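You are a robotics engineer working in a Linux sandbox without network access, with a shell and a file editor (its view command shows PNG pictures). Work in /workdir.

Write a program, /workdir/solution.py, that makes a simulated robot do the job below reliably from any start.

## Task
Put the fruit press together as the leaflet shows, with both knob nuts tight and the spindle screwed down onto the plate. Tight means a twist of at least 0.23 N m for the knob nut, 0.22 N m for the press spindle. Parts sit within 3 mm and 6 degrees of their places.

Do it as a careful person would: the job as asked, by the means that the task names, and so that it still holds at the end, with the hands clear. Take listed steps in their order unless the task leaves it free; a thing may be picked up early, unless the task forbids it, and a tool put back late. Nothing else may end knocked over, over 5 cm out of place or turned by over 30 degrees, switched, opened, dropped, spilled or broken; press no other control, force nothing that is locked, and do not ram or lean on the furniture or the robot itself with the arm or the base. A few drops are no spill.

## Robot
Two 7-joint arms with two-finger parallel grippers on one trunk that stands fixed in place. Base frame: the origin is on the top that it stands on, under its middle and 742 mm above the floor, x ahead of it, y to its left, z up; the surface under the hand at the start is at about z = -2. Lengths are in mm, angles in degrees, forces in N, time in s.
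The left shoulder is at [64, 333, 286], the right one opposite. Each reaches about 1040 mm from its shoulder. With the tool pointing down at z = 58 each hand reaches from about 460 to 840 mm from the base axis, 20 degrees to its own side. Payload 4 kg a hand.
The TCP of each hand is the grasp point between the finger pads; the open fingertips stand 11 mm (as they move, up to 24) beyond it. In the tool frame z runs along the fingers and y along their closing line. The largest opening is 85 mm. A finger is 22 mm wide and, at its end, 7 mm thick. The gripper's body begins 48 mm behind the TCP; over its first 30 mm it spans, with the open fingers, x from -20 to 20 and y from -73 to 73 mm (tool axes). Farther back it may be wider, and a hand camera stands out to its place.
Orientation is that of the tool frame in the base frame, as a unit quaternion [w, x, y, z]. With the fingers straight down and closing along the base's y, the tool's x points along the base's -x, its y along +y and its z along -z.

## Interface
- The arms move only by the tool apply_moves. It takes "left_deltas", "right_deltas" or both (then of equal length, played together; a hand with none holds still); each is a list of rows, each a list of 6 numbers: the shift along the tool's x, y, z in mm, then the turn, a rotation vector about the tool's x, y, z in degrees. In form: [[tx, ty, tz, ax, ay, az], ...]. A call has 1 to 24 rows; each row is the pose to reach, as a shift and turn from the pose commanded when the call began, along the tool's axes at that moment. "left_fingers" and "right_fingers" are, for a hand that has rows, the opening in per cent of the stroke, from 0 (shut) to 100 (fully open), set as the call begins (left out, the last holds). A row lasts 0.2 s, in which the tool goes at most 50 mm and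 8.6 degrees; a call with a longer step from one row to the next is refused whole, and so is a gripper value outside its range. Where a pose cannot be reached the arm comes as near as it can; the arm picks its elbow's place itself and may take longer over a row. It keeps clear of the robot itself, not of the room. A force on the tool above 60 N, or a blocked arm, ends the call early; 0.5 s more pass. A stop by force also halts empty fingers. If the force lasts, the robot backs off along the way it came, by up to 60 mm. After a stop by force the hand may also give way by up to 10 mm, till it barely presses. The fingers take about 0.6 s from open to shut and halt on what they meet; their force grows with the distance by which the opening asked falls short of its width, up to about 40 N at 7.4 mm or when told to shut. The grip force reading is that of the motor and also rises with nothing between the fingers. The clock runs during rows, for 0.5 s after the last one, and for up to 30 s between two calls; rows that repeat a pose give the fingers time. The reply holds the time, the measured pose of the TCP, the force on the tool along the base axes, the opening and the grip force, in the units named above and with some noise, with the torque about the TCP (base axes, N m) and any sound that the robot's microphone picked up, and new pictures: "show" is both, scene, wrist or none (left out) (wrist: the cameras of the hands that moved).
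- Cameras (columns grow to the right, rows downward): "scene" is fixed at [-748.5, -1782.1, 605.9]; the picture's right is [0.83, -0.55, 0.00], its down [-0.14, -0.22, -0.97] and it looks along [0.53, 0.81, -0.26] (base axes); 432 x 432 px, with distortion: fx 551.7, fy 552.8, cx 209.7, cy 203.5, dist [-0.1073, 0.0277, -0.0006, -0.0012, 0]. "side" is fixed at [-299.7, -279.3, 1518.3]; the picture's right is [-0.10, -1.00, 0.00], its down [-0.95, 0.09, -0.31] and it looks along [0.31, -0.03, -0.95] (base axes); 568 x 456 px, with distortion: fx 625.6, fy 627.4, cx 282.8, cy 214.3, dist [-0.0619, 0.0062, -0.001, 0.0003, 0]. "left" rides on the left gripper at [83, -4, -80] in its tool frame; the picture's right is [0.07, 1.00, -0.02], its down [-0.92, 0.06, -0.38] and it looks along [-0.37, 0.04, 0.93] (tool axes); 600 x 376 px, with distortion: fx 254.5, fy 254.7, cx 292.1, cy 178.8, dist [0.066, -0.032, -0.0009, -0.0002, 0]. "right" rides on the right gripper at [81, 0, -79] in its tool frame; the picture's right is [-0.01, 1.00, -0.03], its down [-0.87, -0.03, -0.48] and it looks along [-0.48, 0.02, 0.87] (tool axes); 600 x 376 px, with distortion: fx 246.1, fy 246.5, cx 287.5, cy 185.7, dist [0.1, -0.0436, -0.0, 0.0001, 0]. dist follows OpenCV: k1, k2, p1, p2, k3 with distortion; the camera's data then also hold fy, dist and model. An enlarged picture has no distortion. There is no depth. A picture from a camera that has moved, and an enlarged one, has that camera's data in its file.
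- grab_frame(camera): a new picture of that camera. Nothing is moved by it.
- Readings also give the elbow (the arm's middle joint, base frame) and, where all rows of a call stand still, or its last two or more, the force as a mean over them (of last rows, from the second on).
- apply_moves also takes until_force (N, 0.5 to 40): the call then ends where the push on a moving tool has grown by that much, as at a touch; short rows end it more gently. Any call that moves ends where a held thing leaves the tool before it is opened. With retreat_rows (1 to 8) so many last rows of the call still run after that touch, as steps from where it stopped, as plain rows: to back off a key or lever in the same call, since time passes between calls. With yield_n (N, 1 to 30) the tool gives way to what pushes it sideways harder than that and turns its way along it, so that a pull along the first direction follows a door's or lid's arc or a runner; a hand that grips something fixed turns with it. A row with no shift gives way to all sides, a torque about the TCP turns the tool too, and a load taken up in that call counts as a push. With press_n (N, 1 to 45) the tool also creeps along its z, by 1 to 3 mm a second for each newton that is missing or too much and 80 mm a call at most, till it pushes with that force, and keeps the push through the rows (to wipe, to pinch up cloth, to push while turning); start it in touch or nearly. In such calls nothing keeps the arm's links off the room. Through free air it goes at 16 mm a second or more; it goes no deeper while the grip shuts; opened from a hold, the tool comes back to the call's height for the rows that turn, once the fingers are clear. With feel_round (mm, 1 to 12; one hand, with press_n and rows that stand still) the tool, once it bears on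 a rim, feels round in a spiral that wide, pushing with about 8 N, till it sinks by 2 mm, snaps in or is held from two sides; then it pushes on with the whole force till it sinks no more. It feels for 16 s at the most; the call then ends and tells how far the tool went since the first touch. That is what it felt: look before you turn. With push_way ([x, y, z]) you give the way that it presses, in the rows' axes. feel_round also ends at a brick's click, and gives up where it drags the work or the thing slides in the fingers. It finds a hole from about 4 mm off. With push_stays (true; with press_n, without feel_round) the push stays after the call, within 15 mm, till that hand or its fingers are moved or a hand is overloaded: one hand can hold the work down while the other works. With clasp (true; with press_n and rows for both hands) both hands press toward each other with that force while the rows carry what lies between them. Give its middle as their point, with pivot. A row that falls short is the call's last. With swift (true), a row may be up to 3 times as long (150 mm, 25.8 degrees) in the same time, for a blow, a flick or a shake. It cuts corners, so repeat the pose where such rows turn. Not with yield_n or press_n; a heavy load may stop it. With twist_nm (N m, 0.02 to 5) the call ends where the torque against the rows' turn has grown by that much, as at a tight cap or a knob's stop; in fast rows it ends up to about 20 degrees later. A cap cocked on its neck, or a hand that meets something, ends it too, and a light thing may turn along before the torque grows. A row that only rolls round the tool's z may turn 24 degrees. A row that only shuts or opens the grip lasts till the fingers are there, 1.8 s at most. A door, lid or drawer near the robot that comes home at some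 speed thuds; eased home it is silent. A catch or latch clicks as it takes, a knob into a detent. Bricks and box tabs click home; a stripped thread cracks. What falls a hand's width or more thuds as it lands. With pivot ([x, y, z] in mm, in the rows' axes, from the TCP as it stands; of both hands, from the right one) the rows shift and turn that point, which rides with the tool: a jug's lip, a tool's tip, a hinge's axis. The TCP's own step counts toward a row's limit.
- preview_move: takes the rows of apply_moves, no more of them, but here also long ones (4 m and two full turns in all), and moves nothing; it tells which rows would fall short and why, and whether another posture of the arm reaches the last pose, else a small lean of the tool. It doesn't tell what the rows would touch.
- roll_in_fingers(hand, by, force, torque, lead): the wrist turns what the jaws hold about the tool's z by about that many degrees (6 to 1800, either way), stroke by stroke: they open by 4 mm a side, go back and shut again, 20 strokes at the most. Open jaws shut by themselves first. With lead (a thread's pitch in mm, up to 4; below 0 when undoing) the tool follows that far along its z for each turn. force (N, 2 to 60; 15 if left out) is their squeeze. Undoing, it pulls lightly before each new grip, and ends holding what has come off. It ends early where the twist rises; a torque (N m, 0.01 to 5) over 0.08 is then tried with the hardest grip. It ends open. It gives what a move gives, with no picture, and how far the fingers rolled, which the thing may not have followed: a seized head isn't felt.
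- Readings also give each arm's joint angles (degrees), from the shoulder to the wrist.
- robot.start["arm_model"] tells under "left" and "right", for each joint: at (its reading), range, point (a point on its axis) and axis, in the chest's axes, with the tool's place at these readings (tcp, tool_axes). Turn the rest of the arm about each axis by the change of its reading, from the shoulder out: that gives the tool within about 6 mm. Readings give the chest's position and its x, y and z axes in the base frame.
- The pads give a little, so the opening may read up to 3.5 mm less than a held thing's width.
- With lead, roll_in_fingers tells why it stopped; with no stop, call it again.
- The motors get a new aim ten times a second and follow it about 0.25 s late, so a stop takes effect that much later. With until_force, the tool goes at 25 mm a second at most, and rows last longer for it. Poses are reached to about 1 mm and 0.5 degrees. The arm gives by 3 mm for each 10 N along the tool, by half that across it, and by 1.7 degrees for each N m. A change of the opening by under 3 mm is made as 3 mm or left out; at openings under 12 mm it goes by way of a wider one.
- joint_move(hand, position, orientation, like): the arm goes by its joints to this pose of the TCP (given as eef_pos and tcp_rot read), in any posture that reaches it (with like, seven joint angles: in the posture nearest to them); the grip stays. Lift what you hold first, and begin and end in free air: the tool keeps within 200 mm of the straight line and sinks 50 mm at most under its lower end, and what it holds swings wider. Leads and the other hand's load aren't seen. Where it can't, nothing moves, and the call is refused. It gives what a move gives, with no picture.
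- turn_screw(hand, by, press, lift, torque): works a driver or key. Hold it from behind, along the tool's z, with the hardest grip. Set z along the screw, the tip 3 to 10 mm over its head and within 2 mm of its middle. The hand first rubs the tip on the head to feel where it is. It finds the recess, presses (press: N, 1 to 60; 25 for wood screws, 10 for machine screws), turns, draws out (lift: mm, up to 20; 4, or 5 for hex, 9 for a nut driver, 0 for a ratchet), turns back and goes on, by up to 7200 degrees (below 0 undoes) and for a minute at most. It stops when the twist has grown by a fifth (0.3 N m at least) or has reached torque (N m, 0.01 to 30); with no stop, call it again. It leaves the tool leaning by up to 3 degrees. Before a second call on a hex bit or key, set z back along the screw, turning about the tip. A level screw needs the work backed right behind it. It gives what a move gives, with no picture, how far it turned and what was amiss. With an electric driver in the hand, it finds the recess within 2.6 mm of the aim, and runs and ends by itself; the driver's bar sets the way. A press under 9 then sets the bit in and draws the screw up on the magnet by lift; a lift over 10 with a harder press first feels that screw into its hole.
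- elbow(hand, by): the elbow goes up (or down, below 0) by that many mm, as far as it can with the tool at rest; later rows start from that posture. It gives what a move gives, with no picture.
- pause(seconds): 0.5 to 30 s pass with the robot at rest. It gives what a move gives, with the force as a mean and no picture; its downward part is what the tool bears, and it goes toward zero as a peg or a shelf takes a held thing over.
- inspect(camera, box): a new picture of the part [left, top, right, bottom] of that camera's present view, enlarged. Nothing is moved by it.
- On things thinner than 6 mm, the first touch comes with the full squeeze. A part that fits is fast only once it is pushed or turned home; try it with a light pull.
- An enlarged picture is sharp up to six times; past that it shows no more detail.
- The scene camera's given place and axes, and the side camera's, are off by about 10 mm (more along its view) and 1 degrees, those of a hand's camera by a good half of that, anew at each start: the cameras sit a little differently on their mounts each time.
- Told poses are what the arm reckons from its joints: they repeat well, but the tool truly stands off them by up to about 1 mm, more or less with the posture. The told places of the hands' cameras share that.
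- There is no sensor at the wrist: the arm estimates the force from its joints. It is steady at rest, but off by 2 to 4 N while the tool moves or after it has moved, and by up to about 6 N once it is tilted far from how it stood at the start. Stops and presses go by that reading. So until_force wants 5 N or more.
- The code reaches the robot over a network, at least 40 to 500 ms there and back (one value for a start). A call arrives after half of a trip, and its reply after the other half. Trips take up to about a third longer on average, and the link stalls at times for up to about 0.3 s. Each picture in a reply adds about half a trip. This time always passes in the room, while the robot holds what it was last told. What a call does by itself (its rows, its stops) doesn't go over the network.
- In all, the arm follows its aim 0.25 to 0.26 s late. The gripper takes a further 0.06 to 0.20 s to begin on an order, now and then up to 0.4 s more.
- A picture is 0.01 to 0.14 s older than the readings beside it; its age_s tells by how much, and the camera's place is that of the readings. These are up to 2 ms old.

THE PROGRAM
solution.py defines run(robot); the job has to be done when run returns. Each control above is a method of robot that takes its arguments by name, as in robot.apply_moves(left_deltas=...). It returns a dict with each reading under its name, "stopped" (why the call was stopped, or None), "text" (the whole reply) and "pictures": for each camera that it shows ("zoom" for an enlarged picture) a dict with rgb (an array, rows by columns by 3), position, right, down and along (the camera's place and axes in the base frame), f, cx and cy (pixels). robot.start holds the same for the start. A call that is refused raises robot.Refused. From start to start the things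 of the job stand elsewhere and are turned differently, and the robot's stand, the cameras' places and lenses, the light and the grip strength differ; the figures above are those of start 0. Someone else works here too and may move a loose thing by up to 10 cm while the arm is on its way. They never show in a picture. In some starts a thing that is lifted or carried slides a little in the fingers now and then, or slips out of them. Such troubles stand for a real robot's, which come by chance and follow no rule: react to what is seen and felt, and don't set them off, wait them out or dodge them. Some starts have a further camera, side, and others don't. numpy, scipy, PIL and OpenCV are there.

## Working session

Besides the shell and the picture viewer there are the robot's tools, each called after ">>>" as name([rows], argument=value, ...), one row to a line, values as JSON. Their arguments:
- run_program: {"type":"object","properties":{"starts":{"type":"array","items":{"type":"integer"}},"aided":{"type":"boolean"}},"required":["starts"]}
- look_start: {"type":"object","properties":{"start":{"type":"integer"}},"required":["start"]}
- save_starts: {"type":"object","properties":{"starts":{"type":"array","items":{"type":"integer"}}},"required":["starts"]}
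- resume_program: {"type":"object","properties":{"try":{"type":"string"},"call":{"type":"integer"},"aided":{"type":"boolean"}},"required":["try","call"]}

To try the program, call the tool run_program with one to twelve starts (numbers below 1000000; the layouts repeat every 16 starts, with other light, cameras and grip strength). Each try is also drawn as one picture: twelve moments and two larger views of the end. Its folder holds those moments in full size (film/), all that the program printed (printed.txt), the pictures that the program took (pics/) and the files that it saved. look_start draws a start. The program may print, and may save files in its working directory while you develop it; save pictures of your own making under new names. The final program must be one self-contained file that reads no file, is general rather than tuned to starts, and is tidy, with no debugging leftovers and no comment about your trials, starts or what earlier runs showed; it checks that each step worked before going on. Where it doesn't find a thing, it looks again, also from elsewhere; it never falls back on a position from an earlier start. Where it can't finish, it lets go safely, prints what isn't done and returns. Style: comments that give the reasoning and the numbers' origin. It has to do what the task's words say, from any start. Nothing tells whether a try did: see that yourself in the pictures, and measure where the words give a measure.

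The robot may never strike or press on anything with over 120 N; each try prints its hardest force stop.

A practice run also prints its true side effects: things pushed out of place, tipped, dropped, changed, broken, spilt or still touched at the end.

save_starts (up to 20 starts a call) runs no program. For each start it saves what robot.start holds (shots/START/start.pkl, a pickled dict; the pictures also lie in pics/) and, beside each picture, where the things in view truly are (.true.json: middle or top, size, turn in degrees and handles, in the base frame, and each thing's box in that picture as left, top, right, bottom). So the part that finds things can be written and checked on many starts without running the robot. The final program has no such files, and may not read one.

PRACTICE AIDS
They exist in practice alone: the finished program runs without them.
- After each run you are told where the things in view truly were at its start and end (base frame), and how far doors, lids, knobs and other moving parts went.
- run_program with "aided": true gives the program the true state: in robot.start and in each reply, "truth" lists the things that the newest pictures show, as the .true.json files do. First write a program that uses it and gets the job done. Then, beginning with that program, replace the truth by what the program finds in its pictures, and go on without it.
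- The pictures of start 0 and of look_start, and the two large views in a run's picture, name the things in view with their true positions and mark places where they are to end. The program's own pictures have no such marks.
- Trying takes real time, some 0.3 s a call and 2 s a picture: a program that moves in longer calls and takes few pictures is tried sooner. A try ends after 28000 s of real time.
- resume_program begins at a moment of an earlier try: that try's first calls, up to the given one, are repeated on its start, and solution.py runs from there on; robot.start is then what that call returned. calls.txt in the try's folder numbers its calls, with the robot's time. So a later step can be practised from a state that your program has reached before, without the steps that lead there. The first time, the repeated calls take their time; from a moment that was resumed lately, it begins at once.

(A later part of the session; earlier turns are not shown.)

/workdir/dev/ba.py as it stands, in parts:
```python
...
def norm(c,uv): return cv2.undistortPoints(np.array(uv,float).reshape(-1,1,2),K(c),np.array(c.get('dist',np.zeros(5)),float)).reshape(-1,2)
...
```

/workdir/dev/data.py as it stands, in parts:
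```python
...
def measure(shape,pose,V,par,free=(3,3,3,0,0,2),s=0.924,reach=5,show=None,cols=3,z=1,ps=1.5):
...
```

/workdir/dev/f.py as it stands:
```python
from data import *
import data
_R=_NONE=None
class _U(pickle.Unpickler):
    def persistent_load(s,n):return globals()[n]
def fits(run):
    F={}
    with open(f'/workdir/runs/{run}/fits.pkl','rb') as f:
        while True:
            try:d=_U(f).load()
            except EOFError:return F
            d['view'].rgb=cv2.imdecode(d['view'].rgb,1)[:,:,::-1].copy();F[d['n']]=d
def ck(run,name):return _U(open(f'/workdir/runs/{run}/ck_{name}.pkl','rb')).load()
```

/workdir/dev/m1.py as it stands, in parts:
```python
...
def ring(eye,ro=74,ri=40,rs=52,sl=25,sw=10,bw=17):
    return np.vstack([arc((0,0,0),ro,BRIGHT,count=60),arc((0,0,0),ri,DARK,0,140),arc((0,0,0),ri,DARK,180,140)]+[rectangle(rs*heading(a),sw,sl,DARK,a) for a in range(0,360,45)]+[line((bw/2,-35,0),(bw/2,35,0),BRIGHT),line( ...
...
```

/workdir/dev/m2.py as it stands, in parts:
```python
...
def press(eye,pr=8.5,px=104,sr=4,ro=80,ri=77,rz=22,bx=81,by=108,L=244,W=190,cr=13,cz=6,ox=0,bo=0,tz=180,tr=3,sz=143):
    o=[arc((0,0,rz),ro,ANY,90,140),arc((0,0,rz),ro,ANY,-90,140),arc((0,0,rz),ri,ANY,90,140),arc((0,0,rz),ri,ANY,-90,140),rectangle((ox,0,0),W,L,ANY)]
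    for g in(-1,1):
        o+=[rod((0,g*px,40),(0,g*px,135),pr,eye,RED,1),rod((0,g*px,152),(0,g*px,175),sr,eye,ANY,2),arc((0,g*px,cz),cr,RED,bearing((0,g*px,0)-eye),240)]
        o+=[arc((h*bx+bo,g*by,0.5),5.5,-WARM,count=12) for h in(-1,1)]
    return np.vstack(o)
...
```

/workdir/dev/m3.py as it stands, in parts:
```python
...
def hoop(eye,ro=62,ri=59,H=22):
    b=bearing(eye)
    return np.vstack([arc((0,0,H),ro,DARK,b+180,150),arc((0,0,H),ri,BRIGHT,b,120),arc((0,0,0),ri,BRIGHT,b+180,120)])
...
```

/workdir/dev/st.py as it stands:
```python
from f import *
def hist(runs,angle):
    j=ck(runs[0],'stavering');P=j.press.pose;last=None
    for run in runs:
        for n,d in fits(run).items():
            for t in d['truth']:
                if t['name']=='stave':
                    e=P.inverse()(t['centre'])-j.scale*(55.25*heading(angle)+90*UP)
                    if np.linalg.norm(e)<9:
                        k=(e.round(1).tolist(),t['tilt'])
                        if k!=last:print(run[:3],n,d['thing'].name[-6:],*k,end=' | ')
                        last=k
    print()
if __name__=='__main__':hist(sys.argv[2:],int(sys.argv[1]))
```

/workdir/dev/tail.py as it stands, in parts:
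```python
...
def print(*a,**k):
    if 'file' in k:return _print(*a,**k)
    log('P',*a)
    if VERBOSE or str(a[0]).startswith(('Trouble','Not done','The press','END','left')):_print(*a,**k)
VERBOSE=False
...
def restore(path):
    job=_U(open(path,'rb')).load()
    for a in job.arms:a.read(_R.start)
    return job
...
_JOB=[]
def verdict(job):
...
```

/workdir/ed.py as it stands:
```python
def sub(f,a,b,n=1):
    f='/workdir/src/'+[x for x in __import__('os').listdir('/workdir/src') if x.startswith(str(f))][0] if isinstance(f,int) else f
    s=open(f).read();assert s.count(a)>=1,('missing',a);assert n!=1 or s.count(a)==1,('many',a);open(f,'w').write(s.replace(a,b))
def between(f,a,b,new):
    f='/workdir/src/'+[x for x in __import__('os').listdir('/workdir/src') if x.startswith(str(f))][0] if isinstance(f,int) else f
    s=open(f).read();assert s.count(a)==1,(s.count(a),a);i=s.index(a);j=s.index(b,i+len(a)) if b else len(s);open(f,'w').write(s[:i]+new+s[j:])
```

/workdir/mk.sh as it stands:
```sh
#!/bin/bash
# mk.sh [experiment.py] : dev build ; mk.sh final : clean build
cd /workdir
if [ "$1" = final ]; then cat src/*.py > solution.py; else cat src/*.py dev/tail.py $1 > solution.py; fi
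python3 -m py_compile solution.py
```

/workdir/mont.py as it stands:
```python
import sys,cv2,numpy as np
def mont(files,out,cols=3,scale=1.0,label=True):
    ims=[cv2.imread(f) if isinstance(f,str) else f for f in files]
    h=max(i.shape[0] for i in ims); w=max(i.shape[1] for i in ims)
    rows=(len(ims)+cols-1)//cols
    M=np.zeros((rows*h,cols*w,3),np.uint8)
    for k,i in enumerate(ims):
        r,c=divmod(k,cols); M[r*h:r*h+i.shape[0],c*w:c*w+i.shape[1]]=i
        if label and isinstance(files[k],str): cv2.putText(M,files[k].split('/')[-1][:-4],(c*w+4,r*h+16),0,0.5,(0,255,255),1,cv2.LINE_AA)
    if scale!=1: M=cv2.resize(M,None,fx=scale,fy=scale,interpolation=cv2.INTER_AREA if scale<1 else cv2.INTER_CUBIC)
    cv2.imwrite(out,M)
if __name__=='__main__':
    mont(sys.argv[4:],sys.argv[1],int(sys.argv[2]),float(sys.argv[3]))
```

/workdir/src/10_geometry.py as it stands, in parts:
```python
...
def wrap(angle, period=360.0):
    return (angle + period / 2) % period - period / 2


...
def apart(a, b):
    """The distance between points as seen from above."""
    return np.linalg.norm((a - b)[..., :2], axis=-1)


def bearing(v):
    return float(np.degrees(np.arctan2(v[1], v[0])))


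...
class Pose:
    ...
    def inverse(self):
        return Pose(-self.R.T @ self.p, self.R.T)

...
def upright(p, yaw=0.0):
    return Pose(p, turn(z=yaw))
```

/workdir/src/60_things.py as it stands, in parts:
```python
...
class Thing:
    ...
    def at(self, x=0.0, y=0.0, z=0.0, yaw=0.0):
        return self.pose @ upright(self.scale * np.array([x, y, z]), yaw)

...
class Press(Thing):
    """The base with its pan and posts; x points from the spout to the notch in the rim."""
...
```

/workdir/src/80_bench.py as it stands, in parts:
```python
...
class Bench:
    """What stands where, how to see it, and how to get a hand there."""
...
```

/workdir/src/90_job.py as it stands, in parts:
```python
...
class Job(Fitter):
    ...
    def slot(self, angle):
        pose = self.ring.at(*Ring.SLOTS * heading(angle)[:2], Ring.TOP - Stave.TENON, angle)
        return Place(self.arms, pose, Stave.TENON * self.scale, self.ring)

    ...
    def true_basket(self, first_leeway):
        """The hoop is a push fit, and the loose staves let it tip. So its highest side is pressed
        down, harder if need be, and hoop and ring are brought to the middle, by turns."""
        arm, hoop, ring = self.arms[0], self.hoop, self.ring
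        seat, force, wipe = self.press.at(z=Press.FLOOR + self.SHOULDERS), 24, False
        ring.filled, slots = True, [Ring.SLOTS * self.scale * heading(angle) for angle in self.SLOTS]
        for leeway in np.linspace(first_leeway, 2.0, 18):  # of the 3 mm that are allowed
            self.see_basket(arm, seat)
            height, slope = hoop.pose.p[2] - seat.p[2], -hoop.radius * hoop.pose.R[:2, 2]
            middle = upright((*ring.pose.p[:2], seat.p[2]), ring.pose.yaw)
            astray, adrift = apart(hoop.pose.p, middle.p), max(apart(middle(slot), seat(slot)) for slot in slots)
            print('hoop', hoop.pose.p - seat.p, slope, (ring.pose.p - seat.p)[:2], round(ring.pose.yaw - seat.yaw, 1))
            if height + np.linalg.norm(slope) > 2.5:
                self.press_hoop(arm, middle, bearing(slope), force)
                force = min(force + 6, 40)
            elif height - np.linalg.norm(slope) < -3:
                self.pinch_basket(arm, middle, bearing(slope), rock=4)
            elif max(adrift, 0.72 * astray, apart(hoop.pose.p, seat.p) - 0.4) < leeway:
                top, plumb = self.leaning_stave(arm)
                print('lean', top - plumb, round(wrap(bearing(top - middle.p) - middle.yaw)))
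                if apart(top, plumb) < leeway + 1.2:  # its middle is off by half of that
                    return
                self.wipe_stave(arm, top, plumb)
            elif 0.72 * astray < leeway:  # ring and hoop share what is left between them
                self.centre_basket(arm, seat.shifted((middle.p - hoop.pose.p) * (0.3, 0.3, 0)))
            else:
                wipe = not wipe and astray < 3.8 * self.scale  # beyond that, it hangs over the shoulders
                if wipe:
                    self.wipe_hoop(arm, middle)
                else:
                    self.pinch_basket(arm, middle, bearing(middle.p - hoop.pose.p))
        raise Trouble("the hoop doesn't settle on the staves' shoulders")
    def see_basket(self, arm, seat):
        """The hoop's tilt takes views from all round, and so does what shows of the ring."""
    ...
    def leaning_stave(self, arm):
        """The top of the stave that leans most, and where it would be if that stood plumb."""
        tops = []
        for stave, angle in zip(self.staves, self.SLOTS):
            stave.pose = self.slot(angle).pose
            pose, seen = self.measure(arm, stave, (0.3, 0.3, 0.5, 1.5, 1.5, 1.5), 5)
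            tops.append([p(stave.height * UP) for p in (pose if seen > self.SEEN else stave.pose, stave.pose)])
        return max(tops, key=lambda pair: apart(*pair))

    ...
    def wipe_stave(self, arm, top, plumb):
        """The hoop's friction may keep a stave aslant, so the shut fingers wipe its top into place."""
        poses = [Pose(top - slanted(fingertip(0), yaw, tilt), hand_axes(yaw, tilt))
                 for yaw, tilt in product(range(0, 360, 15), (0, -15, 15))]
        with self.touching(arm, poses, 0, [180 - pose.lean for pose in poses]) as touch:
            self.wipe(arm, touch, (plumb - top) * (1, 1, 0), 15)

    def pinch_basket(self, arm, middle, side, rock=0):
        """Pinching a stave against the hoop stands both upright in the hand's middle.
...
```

```bash
cd /workdir && ./mk.sh && cat dev/data.py | head -30; cat > dev/lean.py <<'E'
from f import *
class A:
    def __init__(s,d):s.d=d;s.opening=d['opening'];s.load=None
    def zoom(s,*a):return s.d['view']
G={'one':np.zeros((1,6)),'y':np.array([(0,0,0,0,a,0) for a in (0,-2,-4,2)]),'xy':np.array([(0,0,0,b,a,0) for a in (0,-2,-4,2) for b in (0,-2,2)])}
E={k:[] for k in G}
for run in sys.argv[1:]:
    for n,d in fits(run).items():
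        if d['thing'].name=='stave' and d.get('spread')==(0.3,0.3,0.5,1.5,1.5,1.5):
            b=Bench.__new__(Bench);b.things=d['things'];t=d['thing'];o=[]
            for k,g in G.items():
                pose,seen=b.measure(A(d),t,d['spread'],5,None,g)
                m=pose(t.scale*np.array((3.2,0,59)));T=min((x for x in d['truth'] if x['name']=='stave'),key=lambda x:np.linalg.norm(x['centre']-m))
                e=np.linalg.norm((T['centre']-m)[:2]);E[k].append((e,seen,abs(pose.lean-T['tilt']) if pose.lean<90 else abs(180-pose.lean-T['tilt'])));o.append((round(e,1),round(seen,2),round(min(pose.lean,180-pose.lean),1)))
            if max(x[0] for x in o)>1.5 or T['tilt']>1 or np.ptp([x[2] for x in o])>0.7:print(run,n,o,T['tilt'])
for k in G:a=np.array(E[k]);print(k,len(a),a.mean(0).round(2),a.max(0).round(2),np.percentile(a[:,1],[0,5,25]).round(2))
E
cd dev && time python3 lean.py 060_start{18,19,21,23,25,27,28}
```

```text
import glob,pickle,os,sys,json,time
src=''.join(open(f).read() for f in sorted(glob.glob('/workdir/src/*.py')))
exec(compile(src,'src','exec'))
sys.path.append('/workdir')
from mont import mont
np.set_printoptions(suppress=True,precision=2,linewidth=200)
def load(run):
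    L=pickle.load(open(f'{run}/log.pkl','rb'))
    for c in L:
        if c['rgb'].ndim<3:c['rgb']=cv2.imdecode(c['rgb'],1)
    return L
SUR={int(r.split('start')[1]):r for r in glob.glob('/workdir/runs/00[89]_start*')}
def mounts(k,force=False):
    f=f'/workdir/dev/mount{k}.npy'
    if force or not os.path.exists(f):
        L=load(SUR[k]);M=[]
        for a in('left','right'):
            t=time.time();V=[View(c,Pose(),Pose(c['p'],c['R'])) for c in L if c['arm']==a]
            m,n=calibrate(V);M.append(np.r_[m.p,turn_vector(m.R)]);print(k,a,M[-1],n,round(time.time()-t,1))
        np.save(f,M)
    return {a:Pose(x[:3],turn(*x[3:])) for a,x in zip(('left','right'),np.load(f))}
def views(k,run=None):
    M=mounts(k);V=[]
    for c in load(run or SUR[k]):
        v=View(c,M[c['arm']],Pose(c['p'],c['R']));v.tag=c['tag'];v.arm=c['arm'];v.truth=c.get('truth');V.append(v)
    return V
def tri(obs):
    A=np.zeros((3,3));b=np.zeros(3)
    for v,uv in obs:
        d=v.eye.R@v.rays(np.array([uv]))[0];Q=np.eye(3)-np.outer(d,d);A+=Q;b+=Q@v.eye.p
060_start18 133 [(np.float64(2.2), np.float64(0.5), 0.5), (np.float64(0.3), np.float64(0.9), 1.9), (np.float64(0.3), np.float64(0.9), 1.9)] 2
060_start18 218 [(np.float64(2.9), np.float64(0.46), 0.5), (np.float64(0.9), np.float64(0.94), 2.8), (np.float64(0.9), np.float64(0.94), 2.9)] 3
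060_start25 125 [(np.float64(0.4), np.float64(0.81), 2.3), (np.float64(0.4), np.float64(0.81), 2.3), (np.float64(0.4), np.float64(0.81), 2.3)] 2
060_start27 134 [(np.float64(1.7), np.float64(0.54), 0.8), (np.float64(1.1), np.float64(0.9), 1.8), (np.float64(1.1), np.float64(0.9), 1.8)] 2
060_start27 158 [(np.float64(1.1), np.float64(0.89), 1.5), (np.float64(1.1), np.float64(0.89), 1.5), (np.float64(1.1), np.float64(0.89), 1.5)] 2
060_start27 172 [(np.float64(2.0), np.float64(0.54), 0.6), (np.float64(0.9), np.float64(0.85), 1.9), (np.float64(0.8), np.float64(0.86), 1.9)] 2
060_start28 140 [(np.float64(1.8), np.float64(0.94), 0.5), (np.float64(1.8), np.float64(0.94), 0.5), (np.float64(1.8), np.float64(0.94), 0.5)] 0
060_start28 141 [(np.float64(1.6), np.float64(0.77), 0.6), (np.float64(1.6), np.float64(0.77), 0.6), (np.float64(1.6), np.float64(0.77), 0.6)] 0
060_start28 143 [(np.float64(2.2), np.float64(0.95), 0.0), (np.float64(2.2), np.float64(0.95), 0.0), (np.float64(2.2), np.float64(0.96), 0.0)] 0
060_start28 144 [(np.float64(1.8), np.float64(0.93), 0.4), (np.float64(1.8), np.float64(0.95), 0.4), (np.float64(1.8), np.float64(0.95), 0.4)] 0
060_start28 146 [(np.float64(1.8), np.float64(0.83), 0.1), (np.float64(1.8), np.float64(0.83), 0.1), (np.float64(1.8), np.float64(0.83), 0.1)] 0
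060_start28 147 [(np.float64(1.8), np.float64(0.74), 0.1), (np.float64(1.8), np.float64(0.75), 0.1), (np.float64(1.8), np.float64(0.76), 0.1)] 0
060_start28 165 [(np.float64(2.0), np.float64(0.94), 0.2), (np.float64(2.0), np.float64(0.94), 0.2), (np.float64(2.0), np.float64(0.94), 0.2)] 0
060_start28 167 [(np.float64(1.8), np.float64(0.71), 0.9), (np.float64(1.8), np.float64(0.71), 0.9), (np.float64(1.7), np.float64(0.76), 0.9)] 0
060_start28 168 [(np.float64(2.2), np.float64(0.79), 0.3), (np.float64(2.2), np.float64(0.8), 0.3), (np.float64(2.2), np.float64(0.81), 0.3)] 0
060_start28 169 [(np.float64(1.7), np.float64(0.89), 0.1), (np.float64(1.7), np.float64(0.92), 0.1), (np.float64(1.7), np.float64(0.92), 0.1)] 0
060_start28 170 [(np.float64(1.7), np.float64(0.85), 0.5), (np.float64(1.7), np.float64(0.89), 0.5), (np.float64(1.7), np.float64(0.89), 0.5)] 0
060_start28 171 [(np.float64(1.6), np.float64(0.68), 0.1), (np.float64(1.6), np.float64(0.68), 0.1), (np.float64(1.6), np.float64(0.7), 0.1)] 0
060_start28 172 [(np.float64(1.9), np.float64(0.64), 0.5), (np.float64(1.9), np.float64(0.67), 0.5), (np.float64(1.9), np.float64(0.67), 0.5)] 0
060_start28 192 [(np.float64(1.9), np.float64(0.94), 0.3), (np.float64(1.9), np.float64(0.94), 0.3), (np.float64(1.9), np.float64(0.94), 0.3)] 0
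060_start28 194 [(np.float64(1.6), np.float64(0.78), 0.8), (np.float64(1.6), np.float64(0.78), 0.8), (np.float64(1.6), np.float64(0.78), 0.8)] 0
060_start28 195 [(np.float64(2.1), np.float64(0.78), 0.3), (np.float64(2.1), np.float64(0.78), 0.3), (np.float64(2.1), np.float64(0.79), 0.3)] 0
060_start28 196 [(np.float64(1.7), np.float64(0.85), 0.1), (np.float64(1.7), np.float64(0.89), 0.1), (np.float64(1.7), np.float64(0.92), 0.2)] 0
060_start28 197 [(np.float64(1.7), np.float64(0.8), 0.5), (np.float64(1.6), np.float64(0.8), 0.5), (np.float64(1.7), np.float64(0.83), 0.5)] 0
060_start28 199 [(np.float64(1.8), np.float64(0.64), 0.4), (np.float64(1.8), np.float64(0.64), 0.4), (np.float64(1.8), np.float64(0.64), 0.4)] 0
060_start28 218 [(np.float64(1.8), np.float64(0.94), 0.2), (np.float64(1.8), np.float64(0.94), 0.2), (np.float64(1.8), np.float64(0.94), 0.3)] 0
060_start28 219 [(np.float64(1.6), np.float64(0.71), 0.3), (np.float64(1.6), np.float64(0.71), 0.3), (np.float64(1.6), np.float64(0.72), 0.3)] 0
060_start28 221 [(np.float64(2.0), np.float64(0.75), 0.2), (np.float64(2.0), np.float64(0.75), 0.2), (np.float64(2.0), np.float64(0.77), 0.2)] 0
060_start28 222 [(np.float64(1.7), np.float64(0.92), 0.2), (np.float64(1.7), np.float64(0.92), 0.2), (np.float64(1.7), np.float64(0.96), 0.2)] 0
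060_start28 223 [(np.float64(2.1), np.float64(0.85), 0.4), (np.float64(2.1), np.float64(0.86), 0.5), (np.float64(2.1), np.float64(0.89), 0.5)] 0
060_start28 225 [(np.float64(1.7), np.float64(0.6), 0.3), (np.float64(1.7), np.float64(0.61), 0.3), (np.float64(1.7), np.float64(0.62), 0.4)] 0
one 168 [0.89 0.82 0.32] [2.88 0.97 2.5 ] [0.46 0.65 0.78]
y 168 [0.86 0.84 0.29] [2.18 0.97 0.87] [0.61 0.68 0.79]
xy 168 [0.86 0.85 0.29] [2.19 0.97 0.86] [0.62 0.7  0.8 ]
real	0m34.403s
user	0m34.207s
sys	0m0.356s
```

```bash
cd /workdir/dev && python3 st.py 0 060_start18; python3 st.py 0 060_start27; python3 st.py 0 060_start25; python3 st.py 0 060_start25 061_start25 | tail -c 600; cd ..; grep -n "P lean\|P hoop\|P pressed\|P pinched\|P plate\|end stave \|TAKE pressing\|TAKE iron" runs/060_start18/log.txt | cut -c1-150
```

```text
060 24 stave [-0.1, -2.9, -0.3] 1 | 060 25 stave [-0.4, -1.0, -0.3] 0 | 060 32 stave [0.6, -0.8, -0.3] 0 | 060 43 stave [-0.2, -1.9, -0.3] 0 | 060 89 stave [0.8, -1.8, -0.3] 0 | 060 115 n hoop [-2.2, -2.3, -0.3] 4 | 060 121 n hoop [-0.2, -1.9, -0.3] 2 | 060 127 n hoop [-1.7, 0.9, -0.3] 2 | 060 150  plate [-1.5, -0.1, -0.3] 1 | 060 212 n hoop [-3.7, 0.6, -0.3] 3 | 060 230  plate [-2.7, 0.7, -0.3] 2 | 060 233  plate [-1.7, 0.9, -0.3] 1 | 060 260  plate [-1.5, -0.1, -0.3] 0 | 
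060 33 stave [1.2, 2.5, 0.2] 2 | 060 34 stave [0.9, 0.5, 0.2] 0 | 060 54 stave [0.7, -0.5, 0.2] 0 | 060 101 stave [-0.3, -0.3, 0.2] 0 | 060 110 n hoop [-2.4, -1.0, 0.2] 3 | 060 122 n hoop [-0.1, 0.7, 0.2] 2 | 060 128 n hoop [-1.4, -1.1, 0.2] 2 | 060 166 n hoop [-2.4, -1.0, 0.2] 2 | 
060 19 stave [1.3, 0.5, -0.3] 0 | 060 27 stave [1.3, -0.5, -0.3] 0 | 060 89 n hoop [1.3, -1.5, -0.3] 0 | 060 95 n hoop [1.2, -2.5, -0.3] 0 | 060 101 n hoop [0.3, -0.4, -0.3] 0 | 060 107 n hoop [1.3, 0.5, -0.3] 0 | 060 113 n hoop [0.3, 2.6, 0.7] 2 | 060 119 n hoop [-0.7, 1.6, 0.7] 2 | 060 133 n hoop [0.3, 0.6, -0.3] 0 | 060 139 n hoop [0.3, -1.4, -0.3] 0 | 060 145 n hoop [-0.7, -0.4, -0.3] 0 | 060 151 n hoop [-1.7, 1.6, -0.3] 0 | 060 163 n hoop [-1.7, 2.6, -0.3] 0 | 060 175 n hoop [-1.7, 2.6, -0.3] 1 | 060 181 n hoop [-1.7, 2.6, -0.3] 0 | 060 187 n hoop [-1.7, 1.6, -0.3] 0 | 060 199 n hoop [-1.7, 2.6, -0.3] 0 | 060 205 n hoop [-0.7, 0.6, -0.3] 0 | 060 211 n hoop [-0.7, 2.6, -0.3] 0 | 060 217 n hoop [-1.7, 2.6, -0.3] 0 | 060 223 n hoop [-0.7, 1.6, -0.3] 0 | 
, -0.3] 0 | 060 145 n hoop [-0.7, -0.4, -0.3] 0 | 060 151 n hoop [-1.7, 1.6, -0.3] 0 | 060 163 n hoop [-1.7, 2.6, -0.3] 0 | 060 175 n hoop [-1.7, 2.6, -0.3] 1 | 060 181 n hoop [-1.7, 2.6, -0.3] 0 | 060 187 n hoop [-1.7, 1.6, -0.3] 0 | 060 199 n hoop [-1.7, 2.6, -0.3] 0 | 060 205 n hoop [-0.7, 0.6, -0.3] 0 | 060 211 n hoop [-0.7, 2.6, -0.3] 0 | 060 217 n hoop [-1.7, 2.6, -0.3] 0 | 060 223 n hoop [-0.7, 1.6, -0.3] 0 | 061 1 n hoop [-0.7, -0.4, -0.3] 0 | 061 7 n hoop [-2.7, 2.6, -0.3] 0 | 061 13 n hoop [-1.7, 1.6, -0.3] 0 | 061 19 n hoop [-2.7, 1.6, -0.3] 0 | 061 31 n hoop [0.3, -0.4, -0.3] 0 | 
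322:[291 528s] TAKE iron hoop [ 336.  -194.    -0.8] left cost 9.5 grip [-10.07 -57.13  36.68] yaw -10 tilt 0
361:[333 586s] P hoop [ 5.55 -3.73  4.51] [-3.64  6.44] [ 0.74 -1.2 ] -1.5
367:[338 600s] P pressed 133 [ -3.27   2.85 -11.67] [ 0.1  3.  16. ]
380:[354 616s] P hoop [ 0.68  1.15 -1.34] [-0.23  0.26] [1.66 0.05] -1.2
387:[360 627s] P pressed 135 [ 2.63 -1.89  0.45] [-2.   3.2 19.4]
400:[376 643s] P hoop [ 2.07 -0.19 -1.  ] [0.06 0.62] [1.53 0.11] -1.1
409:[384 661s] P pinched tab [-0.25  0.02  0.21] 22.8 [0.8 1.3 0.8]
429:[407 688s] P hoop [ 1.09  0.27 -1.31] [0.31 0.1 ] [0.24 0.39] -0.4
438:[415 688s] P lean [-0.89  0.62 -0.02] 46
441:[415 688s] TAKE pressing plate [520.  636.   -0.8] left cost 8.2 grip [  0.     0.   100.53] yaw 80 tilt 0
481:[458 747s] P hoop [ 1.55  0.18 -0.78] [ 0.69 -0.05] [0.52 0.35] -0.6
490:[466 747s] P lean [-2.35  1.24 -0.03] 1
496:[472 768s] P plate True [1.49 1.02 0.41]
497:[472 768s] TAKE pressing plate [387.79 216.02  46.48] left cost 14.5 grip [  0.     0.   100.53] yaw -60 tilt 0
534:[512 818s] P hoop [ 1.7   0.41 -1.2 ] [ 0.39 -0.05] [0.12 0.51] -0.6
543:[520 818s] P lean [-1.84  1.08 -0.01] 1
549:[526 841s] P plate True [ 3.14 -2.17 -0.18]
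550:[526 841s] TAKE pressing plate [389.45 212.83  45.89] left cost 15.0 grip [  0.     0.   100.53] yaw -100 tilt 0
590:[569 905s] P hoop [ 2.05  0.1  -1.05] [ 0.45 -0.04] [0.23 0.73] -0.7
597:[575 916s] P pressed 0 [ 0.35 -0.03 -0.23] [ 2.1  2.4 20. ]
610:[591 933s] P hoop [-0.47  1.02 -1.08] [ 0.51 -0.04] [-0.2   0.65] 1.0
619:[599 933s] P lean [-1.31  0.94 -0.02] -137
625:[605 956s] P plate True [ 1.71 -1.2   0.61]
626:[605 956s] TAKE pressing plate [388.01 213.79  46.68] left cost 14.8 grip [  0.     0.   100.53] yaw 0 tilt 0
670:[652 1021s] P hoop [ 1.69  0.51 -1.09] [ 0.31 -0.21] [0.01 0.72] -0.5
679:[660 1021s] P lean [-1.88  1.05 -0.01] 1
685:[666 1044s] P plate True [3.12 1.17 0.66]
686:[666 1044s] TAKE pressing plate [389.42 216.16  46.72] left cost 15.2 grip [  0.     0.   100.53] yaw -160 tilt 0
729:[711 1105s] P hoop [ 1.78  0.86 -1.47] [ 0.05 -0.21] [-0.02  1.1 ] -0.5
738:[719 1105s] P lean [ 0.37 -1.37  0.09] -178
744:[725 1124s] P plate True [-0.42 -0.03  0.61]
1113:[1077 1820s] end stave ring [-0.79  0.5  -0.07] 0
1114:[1077 1820s] end stave [-0.37 -0.28 -0.29] 0
1115:[1077 1820s] end stave [-0.   -0.66 -0.29] 0
1116:[1077 1820s] end stave [-0.06 -0.11 -0.29] 0
1117:[1077 1820s] end stave [-0.82  1.09 -0.29] 0
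1118:[1077 1820s] end stave [-1.58  0.43 -0.29] 0
1119:[1077 1820s] end stave [-1.08  0.65 -0.29] 0
1120:[1077 1820s] end stave [-1.53 -0.13 -0.29] 0
1121:[1077 1820s] end stave [-0.23  0.2  -0.29] 0
```

```bash
cd /workdir && python3 - <<'E'
from ed import *
sub(90,'''        tops = []
        for stave, angle in zip(self.staves, self.SLOTS):
            stave.pose = self.slot(angle).pose
            pose, seen = self.measure(arm, stave, (0.3, 0.3, 0.5, 1.5, 1.5, 1.5), 5)
''','''        tops, leans = [], np.array([(0, 0, 0, 0, outward, 0) for outward in (0, -2, -4, 2)])
        for stave, angle in zip(self.staves, self.SLOTS):
            stave.pose = self.slot(angle).pose
            pose, seen = self.measure(arm, stave, (0.3, 0.3, 0.5, 1.5, 1.5, 1.5), 5, guesses=leans)
''')
E
cat dev/x.py; cat > dev/x.py <<'E'
def main(robot):
    global VERBOSE;VERBOSE=True
    job=restore('/workdir/runs/060_start27/ck_beam.pkl');_JOB[:]=[job]
    for a in job.arms:a.aim=a.pose;a.eye=a.mount.p if not hasattr(a,'eye') else a.eye
    job.clutter=KDTree(np.empty((0,2)))
    arm=job.arms[0];seat=job.press.at(z=Press.FLOOR+job.SHOULDERS)
    def look():
        job.see_basket(arm,seat);top,plumb=job.leaning_stave(arm)
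        P=job.press.pose.inverse()
        print('hoop',P.R@(job.hoop.pose.p-seat.p),'ring',(P.R@(job.ring.pose.p-seat.p))[:2],'lean',P.R@(top-plumb),round(wrap(bearing(top-seat.p)-seat.yaw)))
        verdict(job);return top,plumb
    top,plumb=look()
    for k in range(2):
        middle=upright((*job.ring.pose.p[:2],seat.p[2]),job.ring.pose.yaw)
        job.pinch_basket(arm,middle,seat.yaw);look()
E
./mk.sh dev/x.py; grep -n "eye" src/70_arm.py
```

```text
def main(robot):
    job=restore('/workdir/runs/060_start27/ck_knobnut1.pkl')
    for a in job.arms:a.aim=a.pose
    job.chart=Chart([],(-160,-950),(900,950));job.chart.bare=lambda z:np.load('/workdir/dev/bare11.npy');job.map_table()
    n=job.nuts[0];n.lost=True;n.pose=Pose(job.arms[0].pose.p);job.back_off()
    finish(job,13)
176:        return Pose(point - axes @ (self.eye + distance * turn(y=-15)[:, 2]), axes)
192:    def eye(self):
194:        return self.first.tool.inverse()(self.first.eye.p)
201:                view.eye = view.told @ mount
```

```bash
cd /workdir && sed -i "s/;a.eye=a.mount.p if not hasattr(a,'eye') else a.eye//" dev/x.py && ./mk.sh dev/x.py
```

```text
(no output)
```

>>> resume_program(try="060_start27", call=488, aided=true)

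```text
start 27: the program ran to its end; ended at 888 s after 88 calls; force stops 0; side effects: none; picture: runs/068_start27/film.png
truly, at the start (base frame, mm): stave ring middle [232.0, -472.0, 5.0], turned -61.0 degrees; stave middle [191.0, -167.0, 53.0], turned 102.0 degrees; stave middle [200.0, -212.0, 53.0], turned 102.0 degrees; stave middle [209.0, -257.0, 53.0], turned 102.0 degrees; stave middle [219.0, -303.0, 53.0], turned 102.0 degrees; stave middle [247.0, -155.0, 53.0], turned -78.0 degrees; stave middle [257.0, -200.0, 53.0], turned -78.0 degrees; stave middle [266.0, -246.0, 53.0], turned -78.0 degrees; stave middle [276.0, -291.0, 53.0], turned -78.0 degrees; iron hoop middle [411.0, 219.0, 4.0], turned -39.0 degrees; pressing plate middle [364.0, 338.0, 42.0], turned -100.0 degrees; cross beam middle [127.0, 122.0, 9.0], turned -77.0 degrees; knob nut middle [167.0, 274.0, 2.0], turned -90.0 degrees; knob nut middle [111.0, 403.0, 2.0], turned -98.0 degrees; press spindle middle [437.0, -336.0, 44.0], turned 177.0 degrees; spindle block middle [437.0, -336.0, 14.0], turned -101.0 degrees
truly, at the end (base frame, mm): stave ring middle [371.0, -58.0, 29.0], turned -80.0 degrees; stave middle [332.0, -102.0, 78.0], turned 145.0 degrees; stave middle [310.0, -68.0, 78.0], turned 100.0 degrees; stave middle [319.0, -30.0, 78.0], turned 55.0 degrees; stave middle [351.0, -10.0, 78.0], turned 10.0 degrees; stave middle [369.0, -110.0, 78.0], turned -170.0 degrees; stave middle [412.0, -51.0, 78.0], turned -80.0 degrees; stave middle [402.0, -89.0, 78.0], turned -126.0 degrees; stave middle [390.0, -18.0, 78.0], turned -36.0 degrees; iron hoop middle [360.0, -60.0, 112.0], turned -11.0 degrees; pressing plate middle [361.0, -59.0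, 87.0], turned -131.0 degrees; cross beam middle [127.0, 122.0, 9.0], turned -77.0 degrees; knob nut middle [167.0, 274.0, 2.0], turned -90.0 degrees; knob nut middle [111.0, 403.0, 2.0], turned -98.0 degrees; press spindle middle [437.0, -336.0, 44.0], turned 177.0 degrees; leaflet middle [602.0, -152.0, 130.0], turned -83.0 degrees
hoop [-0.7   0.2  -0.82] ring [-0.67 -0.46] lean [-3.02 -0.21 -0.18] -1
END ring:0.5/0 stave8:1.8/2 hoop:0.8/0 plate:0.6/0 beam:334.4/0 nut2:471.3/0 spindle:317.5/0
pinched 0 0 [-0.3  -0.16 -0.11] 12.4 [0.  0.7 2.3]
hoop [-1.73  0.3  -0.71] ring [-0.72 -0.37] lean [ 0.15 -1.04  0.01] -1
END ring:0.5/0 stave8:1.6/0 hoop:1.8/0 plate:0.6/0 beam:334.4/0 nut2:471.3/0 spindle:317.5/0
pinched 0 0 [-0.01  0.14 -0.21] 12.4 [-0.6 -0.8  1.8]
hoop [-1.14 -0.29 -0.73] ring [-0.31 -0.29] lean [ 0.21 -0.89 -0.01] -1
END ring:0.5/0 stave8:1.6/0 hoop:1.0/0 plate:0.6/0 beam:334.4/0 nut2:471.3/0 spindle:317.5/0
END ring:0.5/0 stave8:1.6/0 hoop:1.0/0 plate:0.6/0 beam:334.4/0 nut2:471.3/0 spindle:317.5/0
```

```bash
cd /workdir && python3 - <<'E'
from ed import *
sub(90,'''        seat, force, wipe = self.press.at(z=Press.FLOOR + self.SHOULDERS), 24, False
''','''        seat, force, wipe, pinch = self.press.at(z=Press.FLOOR + self.SHOULDERS), 24, False, False
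''')
sub(90,'''        for leeway in np.linspace(first_leeway, 2.0, 18):  # of the 3 mm that are allowed
''','''        # Of the 3 mm that are allowed; a stave's top may be off by twice as much as its middle.
        for leeway, lean in np.linspace((first_leeway, 2.5), (2.0, 5.0), 18):
''')
sub(90,'''                if apart(top, plumb) < leeway + 1.2:  # its middle is off by half of that
                    return
                self.wipe_stave(arm, top, plumb)
''','''                if apart(top, plumb) < lean:
                    return
                side = bearing(top - middle.p)
                pinch = not pinch and abs(wrap(side - middle.yaw, 180)) < 70  # the posts leave no room for it
                if pinch:
                    self.pinch_basket(arm, middle, side)
                else:
                    self.wipe_stave(arm, top, plumb)
''')
E
./mk.sh; grep -n "REFUSED" -B4 -A6 runs/060_start19/log.txt | cut -c1-260; cat src/70_arm.py
```

```text
21-[19 44s]     apply l (6, [77.9, 0.0, 3.2, 0.0, -25.0, 0.0]) {'show': 'wrist'} -> [372.1, 330.1, 400.0] F [0.8, -0.9, -1.0] Tz -0.18 op 85.1 0.1 q3 12.1 q7 0.0  
22-[20 46s]     apply l (6, [0.0, 0.0, 0.0, 0.0, 0.0, -70.0]) {'show': 'wrist'} -> [372.3, 330.3, 399.9] F [0.9, 0.2, 0.0] Tz -0.01 op 85.1 0.1 q3 10.9 q7 -69.6  
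23-[21 48s]     apply l (6, [0.0, 0.0, 0.0, 0.0, 0.0, -70.0]) {'show': 'wrist'} -> [372.0, 330.3, 399.7] F [1.1, -0.1, -0.1] Tz -0.13 op 85.1 0.0 q3 9.6 q7 -139.6  
24-[22 56s]     joint r   -> [371.7, -330.4, 399.9] F [-0.3, 1.7, -0.7] Tz 0.18 op 85.1 0.0 q3 -2.3 q7 140.6  
25:[22 56s]   REFUSED joint_move it found no way there; nothing moved
26-[22 56s] P Trouble with finding the parts: it found no way there; nothing moved
27-[23 57s]     apply l (4, [0.0, 0.0, 0.0, 0.0, 0.0, 0.0]) {'left_fingers': 100.0} -> [372.0, 330.3, 399.7] F [1.1, -0.1, 0.0] Tz -0.12 op 85.1 0.0 q3 9.6 q7 -139.6  
28-[24 58s]     apply r (4, [0.0, 0.0, 0.0, 0.0, 0.0, 0.0]) {'right_fingers': 100.0} -> [371.7, -329.6, 399.8] F [0.0, 1.4, -0.9] Tz 0.18 op 85.1 0.0 q3 -2.4 q7 140.5  
29-[25 60s]     apply l (3, [0.0, 0.0, 0.0, 0.0, 0.0, 0.0]) {'show': 'wrist'} -> [372.0, 330.3, 399.7] F [1.1, -0.1, 0.0] Tz -0.12 op 85.1 0.1 q3 9.6 q7 -139.6  
30-[26 61s]     joint r   -> [371.7, -329.6, 399.8] F [0.1, 1.5, -0.7] Tz 0.15 op 85.1 0.0 q3 -2.4 q7 139.9  
31-[27 64s]     joint l   -> [238.6, 73.7, 399.6] F [0.6, 1.2, 0.3] Tz -0.24 op 85.1 0.0 q3 -18.9 q7 -140.1  
# ------------------------------------------------------------------------------ the arms

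class Arm:
    """One arm, always used with its elbow up, in the plane of shoulder and wrist."""

    UPPER, FORE, HAND = 420.8, 314.3, 309.5  # between the joints' points in arm_model

    def __init__(self, robot, name):
        self.robot, self.name, self.side = robot, name, 1 if name == "left" else -1
        self.foot = np.array(robot.start["arm_model"][name]["point"][0]) * (1, 1, 0)
        self.shoulder = self.foot + 286 * UP
        self.mount, self.parked = Pose(), False
        self.load = self.grip = self.hold = None  # what it carries, how, and where in the tool's frame
        self.read(robot.start)
        self.aim = self.pose  # rows count from the pose last commanded
        self.first = View(robot.start["pictures"][name], self.mount, self.pose)

    def read(self, reply):
        w, x, y, z = reply[self.name + "_tcp_rot"]
        self.pose = Pose(reply[self.name + "_eef_pos"], Rotation.from_quat([x, y, z, w]).as_matrix())
        self.opening = reply[self.name + "_opening"]
        self.angles = np.array(reply[self.name + "_joint angles"])
        self.force, self.torque = np.array(reply[self.name + "_ft_force"]), np.array(reply[self.name + "_torque"])
        if self.load:
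            self.load.pose = self.pose @ self.hold

    def imagine(self, pose, opening, load=None, hold=None):
        """Gives a copy of the arm a state from which to plan."""
        self.aim, self.angles, self.opening, self.load, self.hold = pose, self.joints(pose), opening, load, hold

    def note(self, reply, aim):
        """Takes in the reply to a move toward `aim`. Returns why it stopped early, or None."""
        self.read(reply)
        self.aim = aim if aim and not reply["stopped"] else self.pose
        if self.load and ("left the tool" in reply["text"] or self.opening < self.grip.width - 7):
            load, self.load = self.load, None
            load.lost = True
            raise Trouble(f"the {load.name} slipped out of the fingers")
        return reply["stopped"]

    # Kinematics. The right arm is the left one's mirror image.

    def joints(self, pose):
        """The joint angles for a pose, or None where the arm is too short."""
        wrist = pose.p - self.HAND * pose.R[:, 2] - self.shoulder
        bend = (wrist @ wrist - self.UPPER ** 2 - self.FORE ** 2) / (2 * self.UPPER * self.FORE)
        if abs(bend) > 1:
            return None
        bend = np.arccos(bend)
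        lift = np.arctan2(np.hypot(wrist[0], wrist[1]), wrist[2]) - np.arctan2(
            self.FORE * np.sin(bend), self.UPPER + self.FORE * np.cos(bend))
        rest = (turn(z=bearing(wrist)) @ turn(y=np.degrees(lift + bend))).T @ pose.R
        angles = np.degrees([-np.arctan2(wrist[1], wrist[0]), lift, 0, bend, np.arctan2(rest[1, 2], rest[0, 2]),
                             np.arccos(np.clip(rest[2, 2], -1, 1)), np.arctan2(-rest[2, 1], rest[2, 0])])
        angles[::2] *= self.side
        return angles

    def links(self, angles):
        """The elbow, the wrist and the tool's pose at these joint angles."""
        swing, twist, roll, spin = angles[::2] * self.side
        upper = turn(z=-swing) @ turn(y=angles[1])
        fore = upper @ turn(z=twist) @ turn(y=angles[3])
        tool = fore @ turn(z=roll) @ turn(y=angles[5]) @ turn(z=spin + 180)
        elbow = self.shoulder + self.UPPER * upper[:, 2]
        wrist = elbow + self.FORE * fore[:, 2]
        return elbow, wrist, Pose(wrist + self.HAND * tool[:, 2], tool)

    def reaches(self, pose):
        """Whether elbow and wrist are within their ranges at a pose."""
        q = self.joints(pose)
        return q is not None and 3 < q[3] < 145 and q[5] < 117 and abs(q[6]) < 172

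    def strain(self, pose):
        """Grows toward the joints' ends and toward a straight elbow or wrist; infinite there."""
        q = self.joints(pose)
        if q is None:
            return np.inf
        room = np.array([150 - abs(q[0]), q[3] - 14, 144 - q[3], 115 - abs(q[4]), q[5] - 8, 115 - q[5], 168 - abs(q[6])])
        return np.inf if room.min() <= 0 else (12 / (room + 3)).sum()

    def spheres(self, pose, opening):
        """Hand, forearm and load at a pose, as centres and radii."""
        elbow, wrist, _ = self.links(self.joints(pose))
        hand, forearm = np.vstack([finger_spheres(round(opening)), PALM]), np.array(beads(wrist, elbow, 50))
        if self.load:
            hand = np.vstack([hand, np.pad(self.hold(self.load.rims()), ((0, 0), (0, 1)))])
        return np.vstack([pose(hand[:, :3]), forearm[:, :3]]), np.r_[hand[:, 3], forearm[:, 3]]

    # Moves

    def rows(self, poses):
        """Poses as rows from the aim; their turns run on smoothly past half a turn."""
        rows, last = [], np.zeros(3)
        for pose in poses:
            step = self.aim.inverse() @ pose
            vector = turn_vector(step.R)
            last = min((vector + whole * unit(vector) for whole in (0, -360, 360)), key=lambda v: np.linalg.norm(v - last))
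            rows.append(np.r_[step.p, last].tolist())
        return rows

    def way(self, goal, step=45.0, start=None):
        """A straight way in steps that keep under the rows' limits."""
        start = start or self.aim
        change = start.inverse() @ goal
        vector = turn_vector(change.R)
        rolls = np.abs(np.r_[change.p, vector[:2]]).max() < 1e-6
        count = 1 + int(max(np.linalg.norm(change.p) / step, np.linalg.norm(vector) / (23 if rolls else 8)))
        return [start @ Pose(change.p * share, turn(*vector * share)) for share in np.arange(1, count + 1) / count]

    def follow(self, poses, opening=None, **options):
        """Plays poses as rows. Returns why the robot stopped early, or None."""
        if opening is not None:
            options[self.name + "_fingers"] = float(np.clip(100 * opening / STROKE, 0, 100))
        for first in range(0, len(poses), 24):
            part = poses[first:first + 24]
            reply = self.robot.apply_moves(**{self.name + "_deltas": self.rows(part)}, **options)
            if self.note(reply, None if "press_n" in options else part[-1]):
                return reply["stopped"]
        return None

    def roll(self, angle, step, pitch=0.0, **options):
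        """Turns about the tool's own axis, following a thread of that pitch."""
        angles = np.linspace(0, angle, 1 + int(np.ceil(abs(angle) / step)))[1:]
        return self.follow([self.aim @ upright(pitch * a / 360 * UP, a) for a in angles], **options)

    def go(self, goal, step=45.0, **options):
        """A straight move through free air."""
        stopped = self.follow(self.way(goal, step) + [goal], **options)
        if not stopped and np.linalg.norm(self.pose.p - goal.p) > 2.5:
            self.aim = self.pose  # a stop or a press has left the robot's aim off its pose
            stopped = self.follow(self.way(goal, step) + [goal], **options)
        if stopped or np.linalg.norm(self.pose.p - goal.p) > 4:
            self.aim = self.pose
            raise Trouble(f"the {self.name} hand did not arrive ({stopped or 'out of reach'})")

    def trim(self, goal, within=0.4):
        """Takes out what friction in the joints has left of the way to a goal. Tiny moves
        stick, but coming down again from a little higher repeats the same error."""
        point = self.hold.p if self.load else np.zeros(3)
        for _ in range(5):
            miss, skew = goal(point) - self.pose(point), turn_vector(goal.R @ self.pose.R.T)[2]
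            if np.linalg.norm(miss[:2]) < within and abs(skew) < within:
                break
            aim = self.aim.shifted(0.7 * miss).spun(0.7 * skew)
            self.follow([aim.raised(z) for z in (5, 8, 5.3, 2.7, 0, 0)])

    def set_fingers(self, opening):
        self.follow([self.aim] * 4, opening)

    def shut(self, thing, grip):
        """The pads give, so the opening may read up to 3.5 mm under the width."""
        self.set_fingers(0)
        if not -4.5 < self.opening - grip.width < 2.5:
            raise Trouble(f"the fingers shut to {self.opening} mm, which doesn't suit the {thing.name}")

    def swing(self, goal):
        """Moves joint by joint, which unlike rows doesn't let the elbow drift aside. Arcs of
        at most 80 degrees keep within the 200 mm from the straight line that are allowed."""
        start, end = self.angles, self.joints(goal)
        stages = [(self.links(q)[2], q) for q in np.linspace(start, end, 2 + int(abs(end[0] - start[0]) / 80))[1:-1]]
        for pose, angles in stages + [(goal, end)]:
            x, y, z, w = Rotation.from_matrix(pose.R).as_quat()
            stopped = self.note(self.robot.joint_move(hand=self.name, position=pose.p.tolist(),
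                                                      orientation=[w, x, y, z], like=angles.tolist()), pose)
            if stopped:
                raise Trouble(f"the {self.name} arm was stopped ({stopped})")

    def station(self, azimuth, spin=0.0, reach=312.0, z=400.0, tilt=0.0):
        """A lookout high over the table. At 312 mm the upper arm stands upright."""
        return Pose(self.foot + reach * heading(azimuth) + z * UP, hand_axes(azimuth + spin, tilt))

    def facing(self, point, distance, yaw, slant=0.0):
        """The pose from which the camera looks down on a point, 15 degrees off the tool's
        axis: that is near the picture's middle, yet clear of the fingers."""
        axes = hand_axes(yaw, 15 + slant)
        return Pose(point - axes @ (self.eye + distance * turn(y=-15)[:, 2]), axes)

    def park(self):
        """Stands up like a candle, which leaves the whole table to the other arm."""
        if not self.parked:
            self.swing(self.links(np.array([0, 0, 0, 20.0, 0, 30, 0]))[2])
            self.parked = True

    def unpark(self):
        if self.parked:
            self.swing(self.station(0))
            self.parked = False

    # Pictures

    @property
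    def eye(self):
        """The camera's place in the tool's frame."""
        return self.first.tool.inverse()(self.first.eye.p)

    def calibrate(self, views):
        """Finds how the camera truly sits on the hand, and corrects the views."""
        def adopt(mount):
            self.mount = mount
            for view in views + [self.first]:
                view.eye = view.told @ mount
        adopt(calibrate(views))
        adopt(self.mount.shifted(-self.first.told.R.T @ self.first.tool.R @ fingertip_offset(views)))

    def look(self):
        return View(self.robot.grab_frame(camera=self.name)["pictures"][self.name], self.mount, self.pose)

    def zoom(self, points, margin):
        """An enlarged picture of points and `margin` mm around them."""
        around = np.vstack([points + margin * heading(a) for a in range(0, 360, 45)])
        pixels = self.first.project((self.first.tool @ self.pose.inverse())(around))
        low = np.clip(pixels.min(0), 0, self.first.size - 50)
        high = np.clip(pixels.max(0), low + 50, self.first.size)
        reply = self.robot.inspect(camera=self.name, box=np.r_[low, high].tolist())
        return View(reply["pictures"]["zoom"], self.mount, self.pose)


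def look_from(stations):
    """Moves arms together, each to its pose in `stations`, and returns a view from each."""
    ways = {arm: arm.way(pose) for arm, pose in stations.items()}
    count = max(map(len, ways.values())) + 2  # the picture may be older than the readings
    rows = {arm.name + "_deltas": arm.rows(way + way[-1:] * (count - len(way))) for arm, way in ways.items()}
    reply = next(iter(stations)).robot.apply_moves(show="wrist", **rows)
    for arm, pose in stations.items():
        arm.note(reply, pose)
    return {arm: View(reply["pictures"][arm.name], arm.mount, arm.pose) for arm in stations}
```

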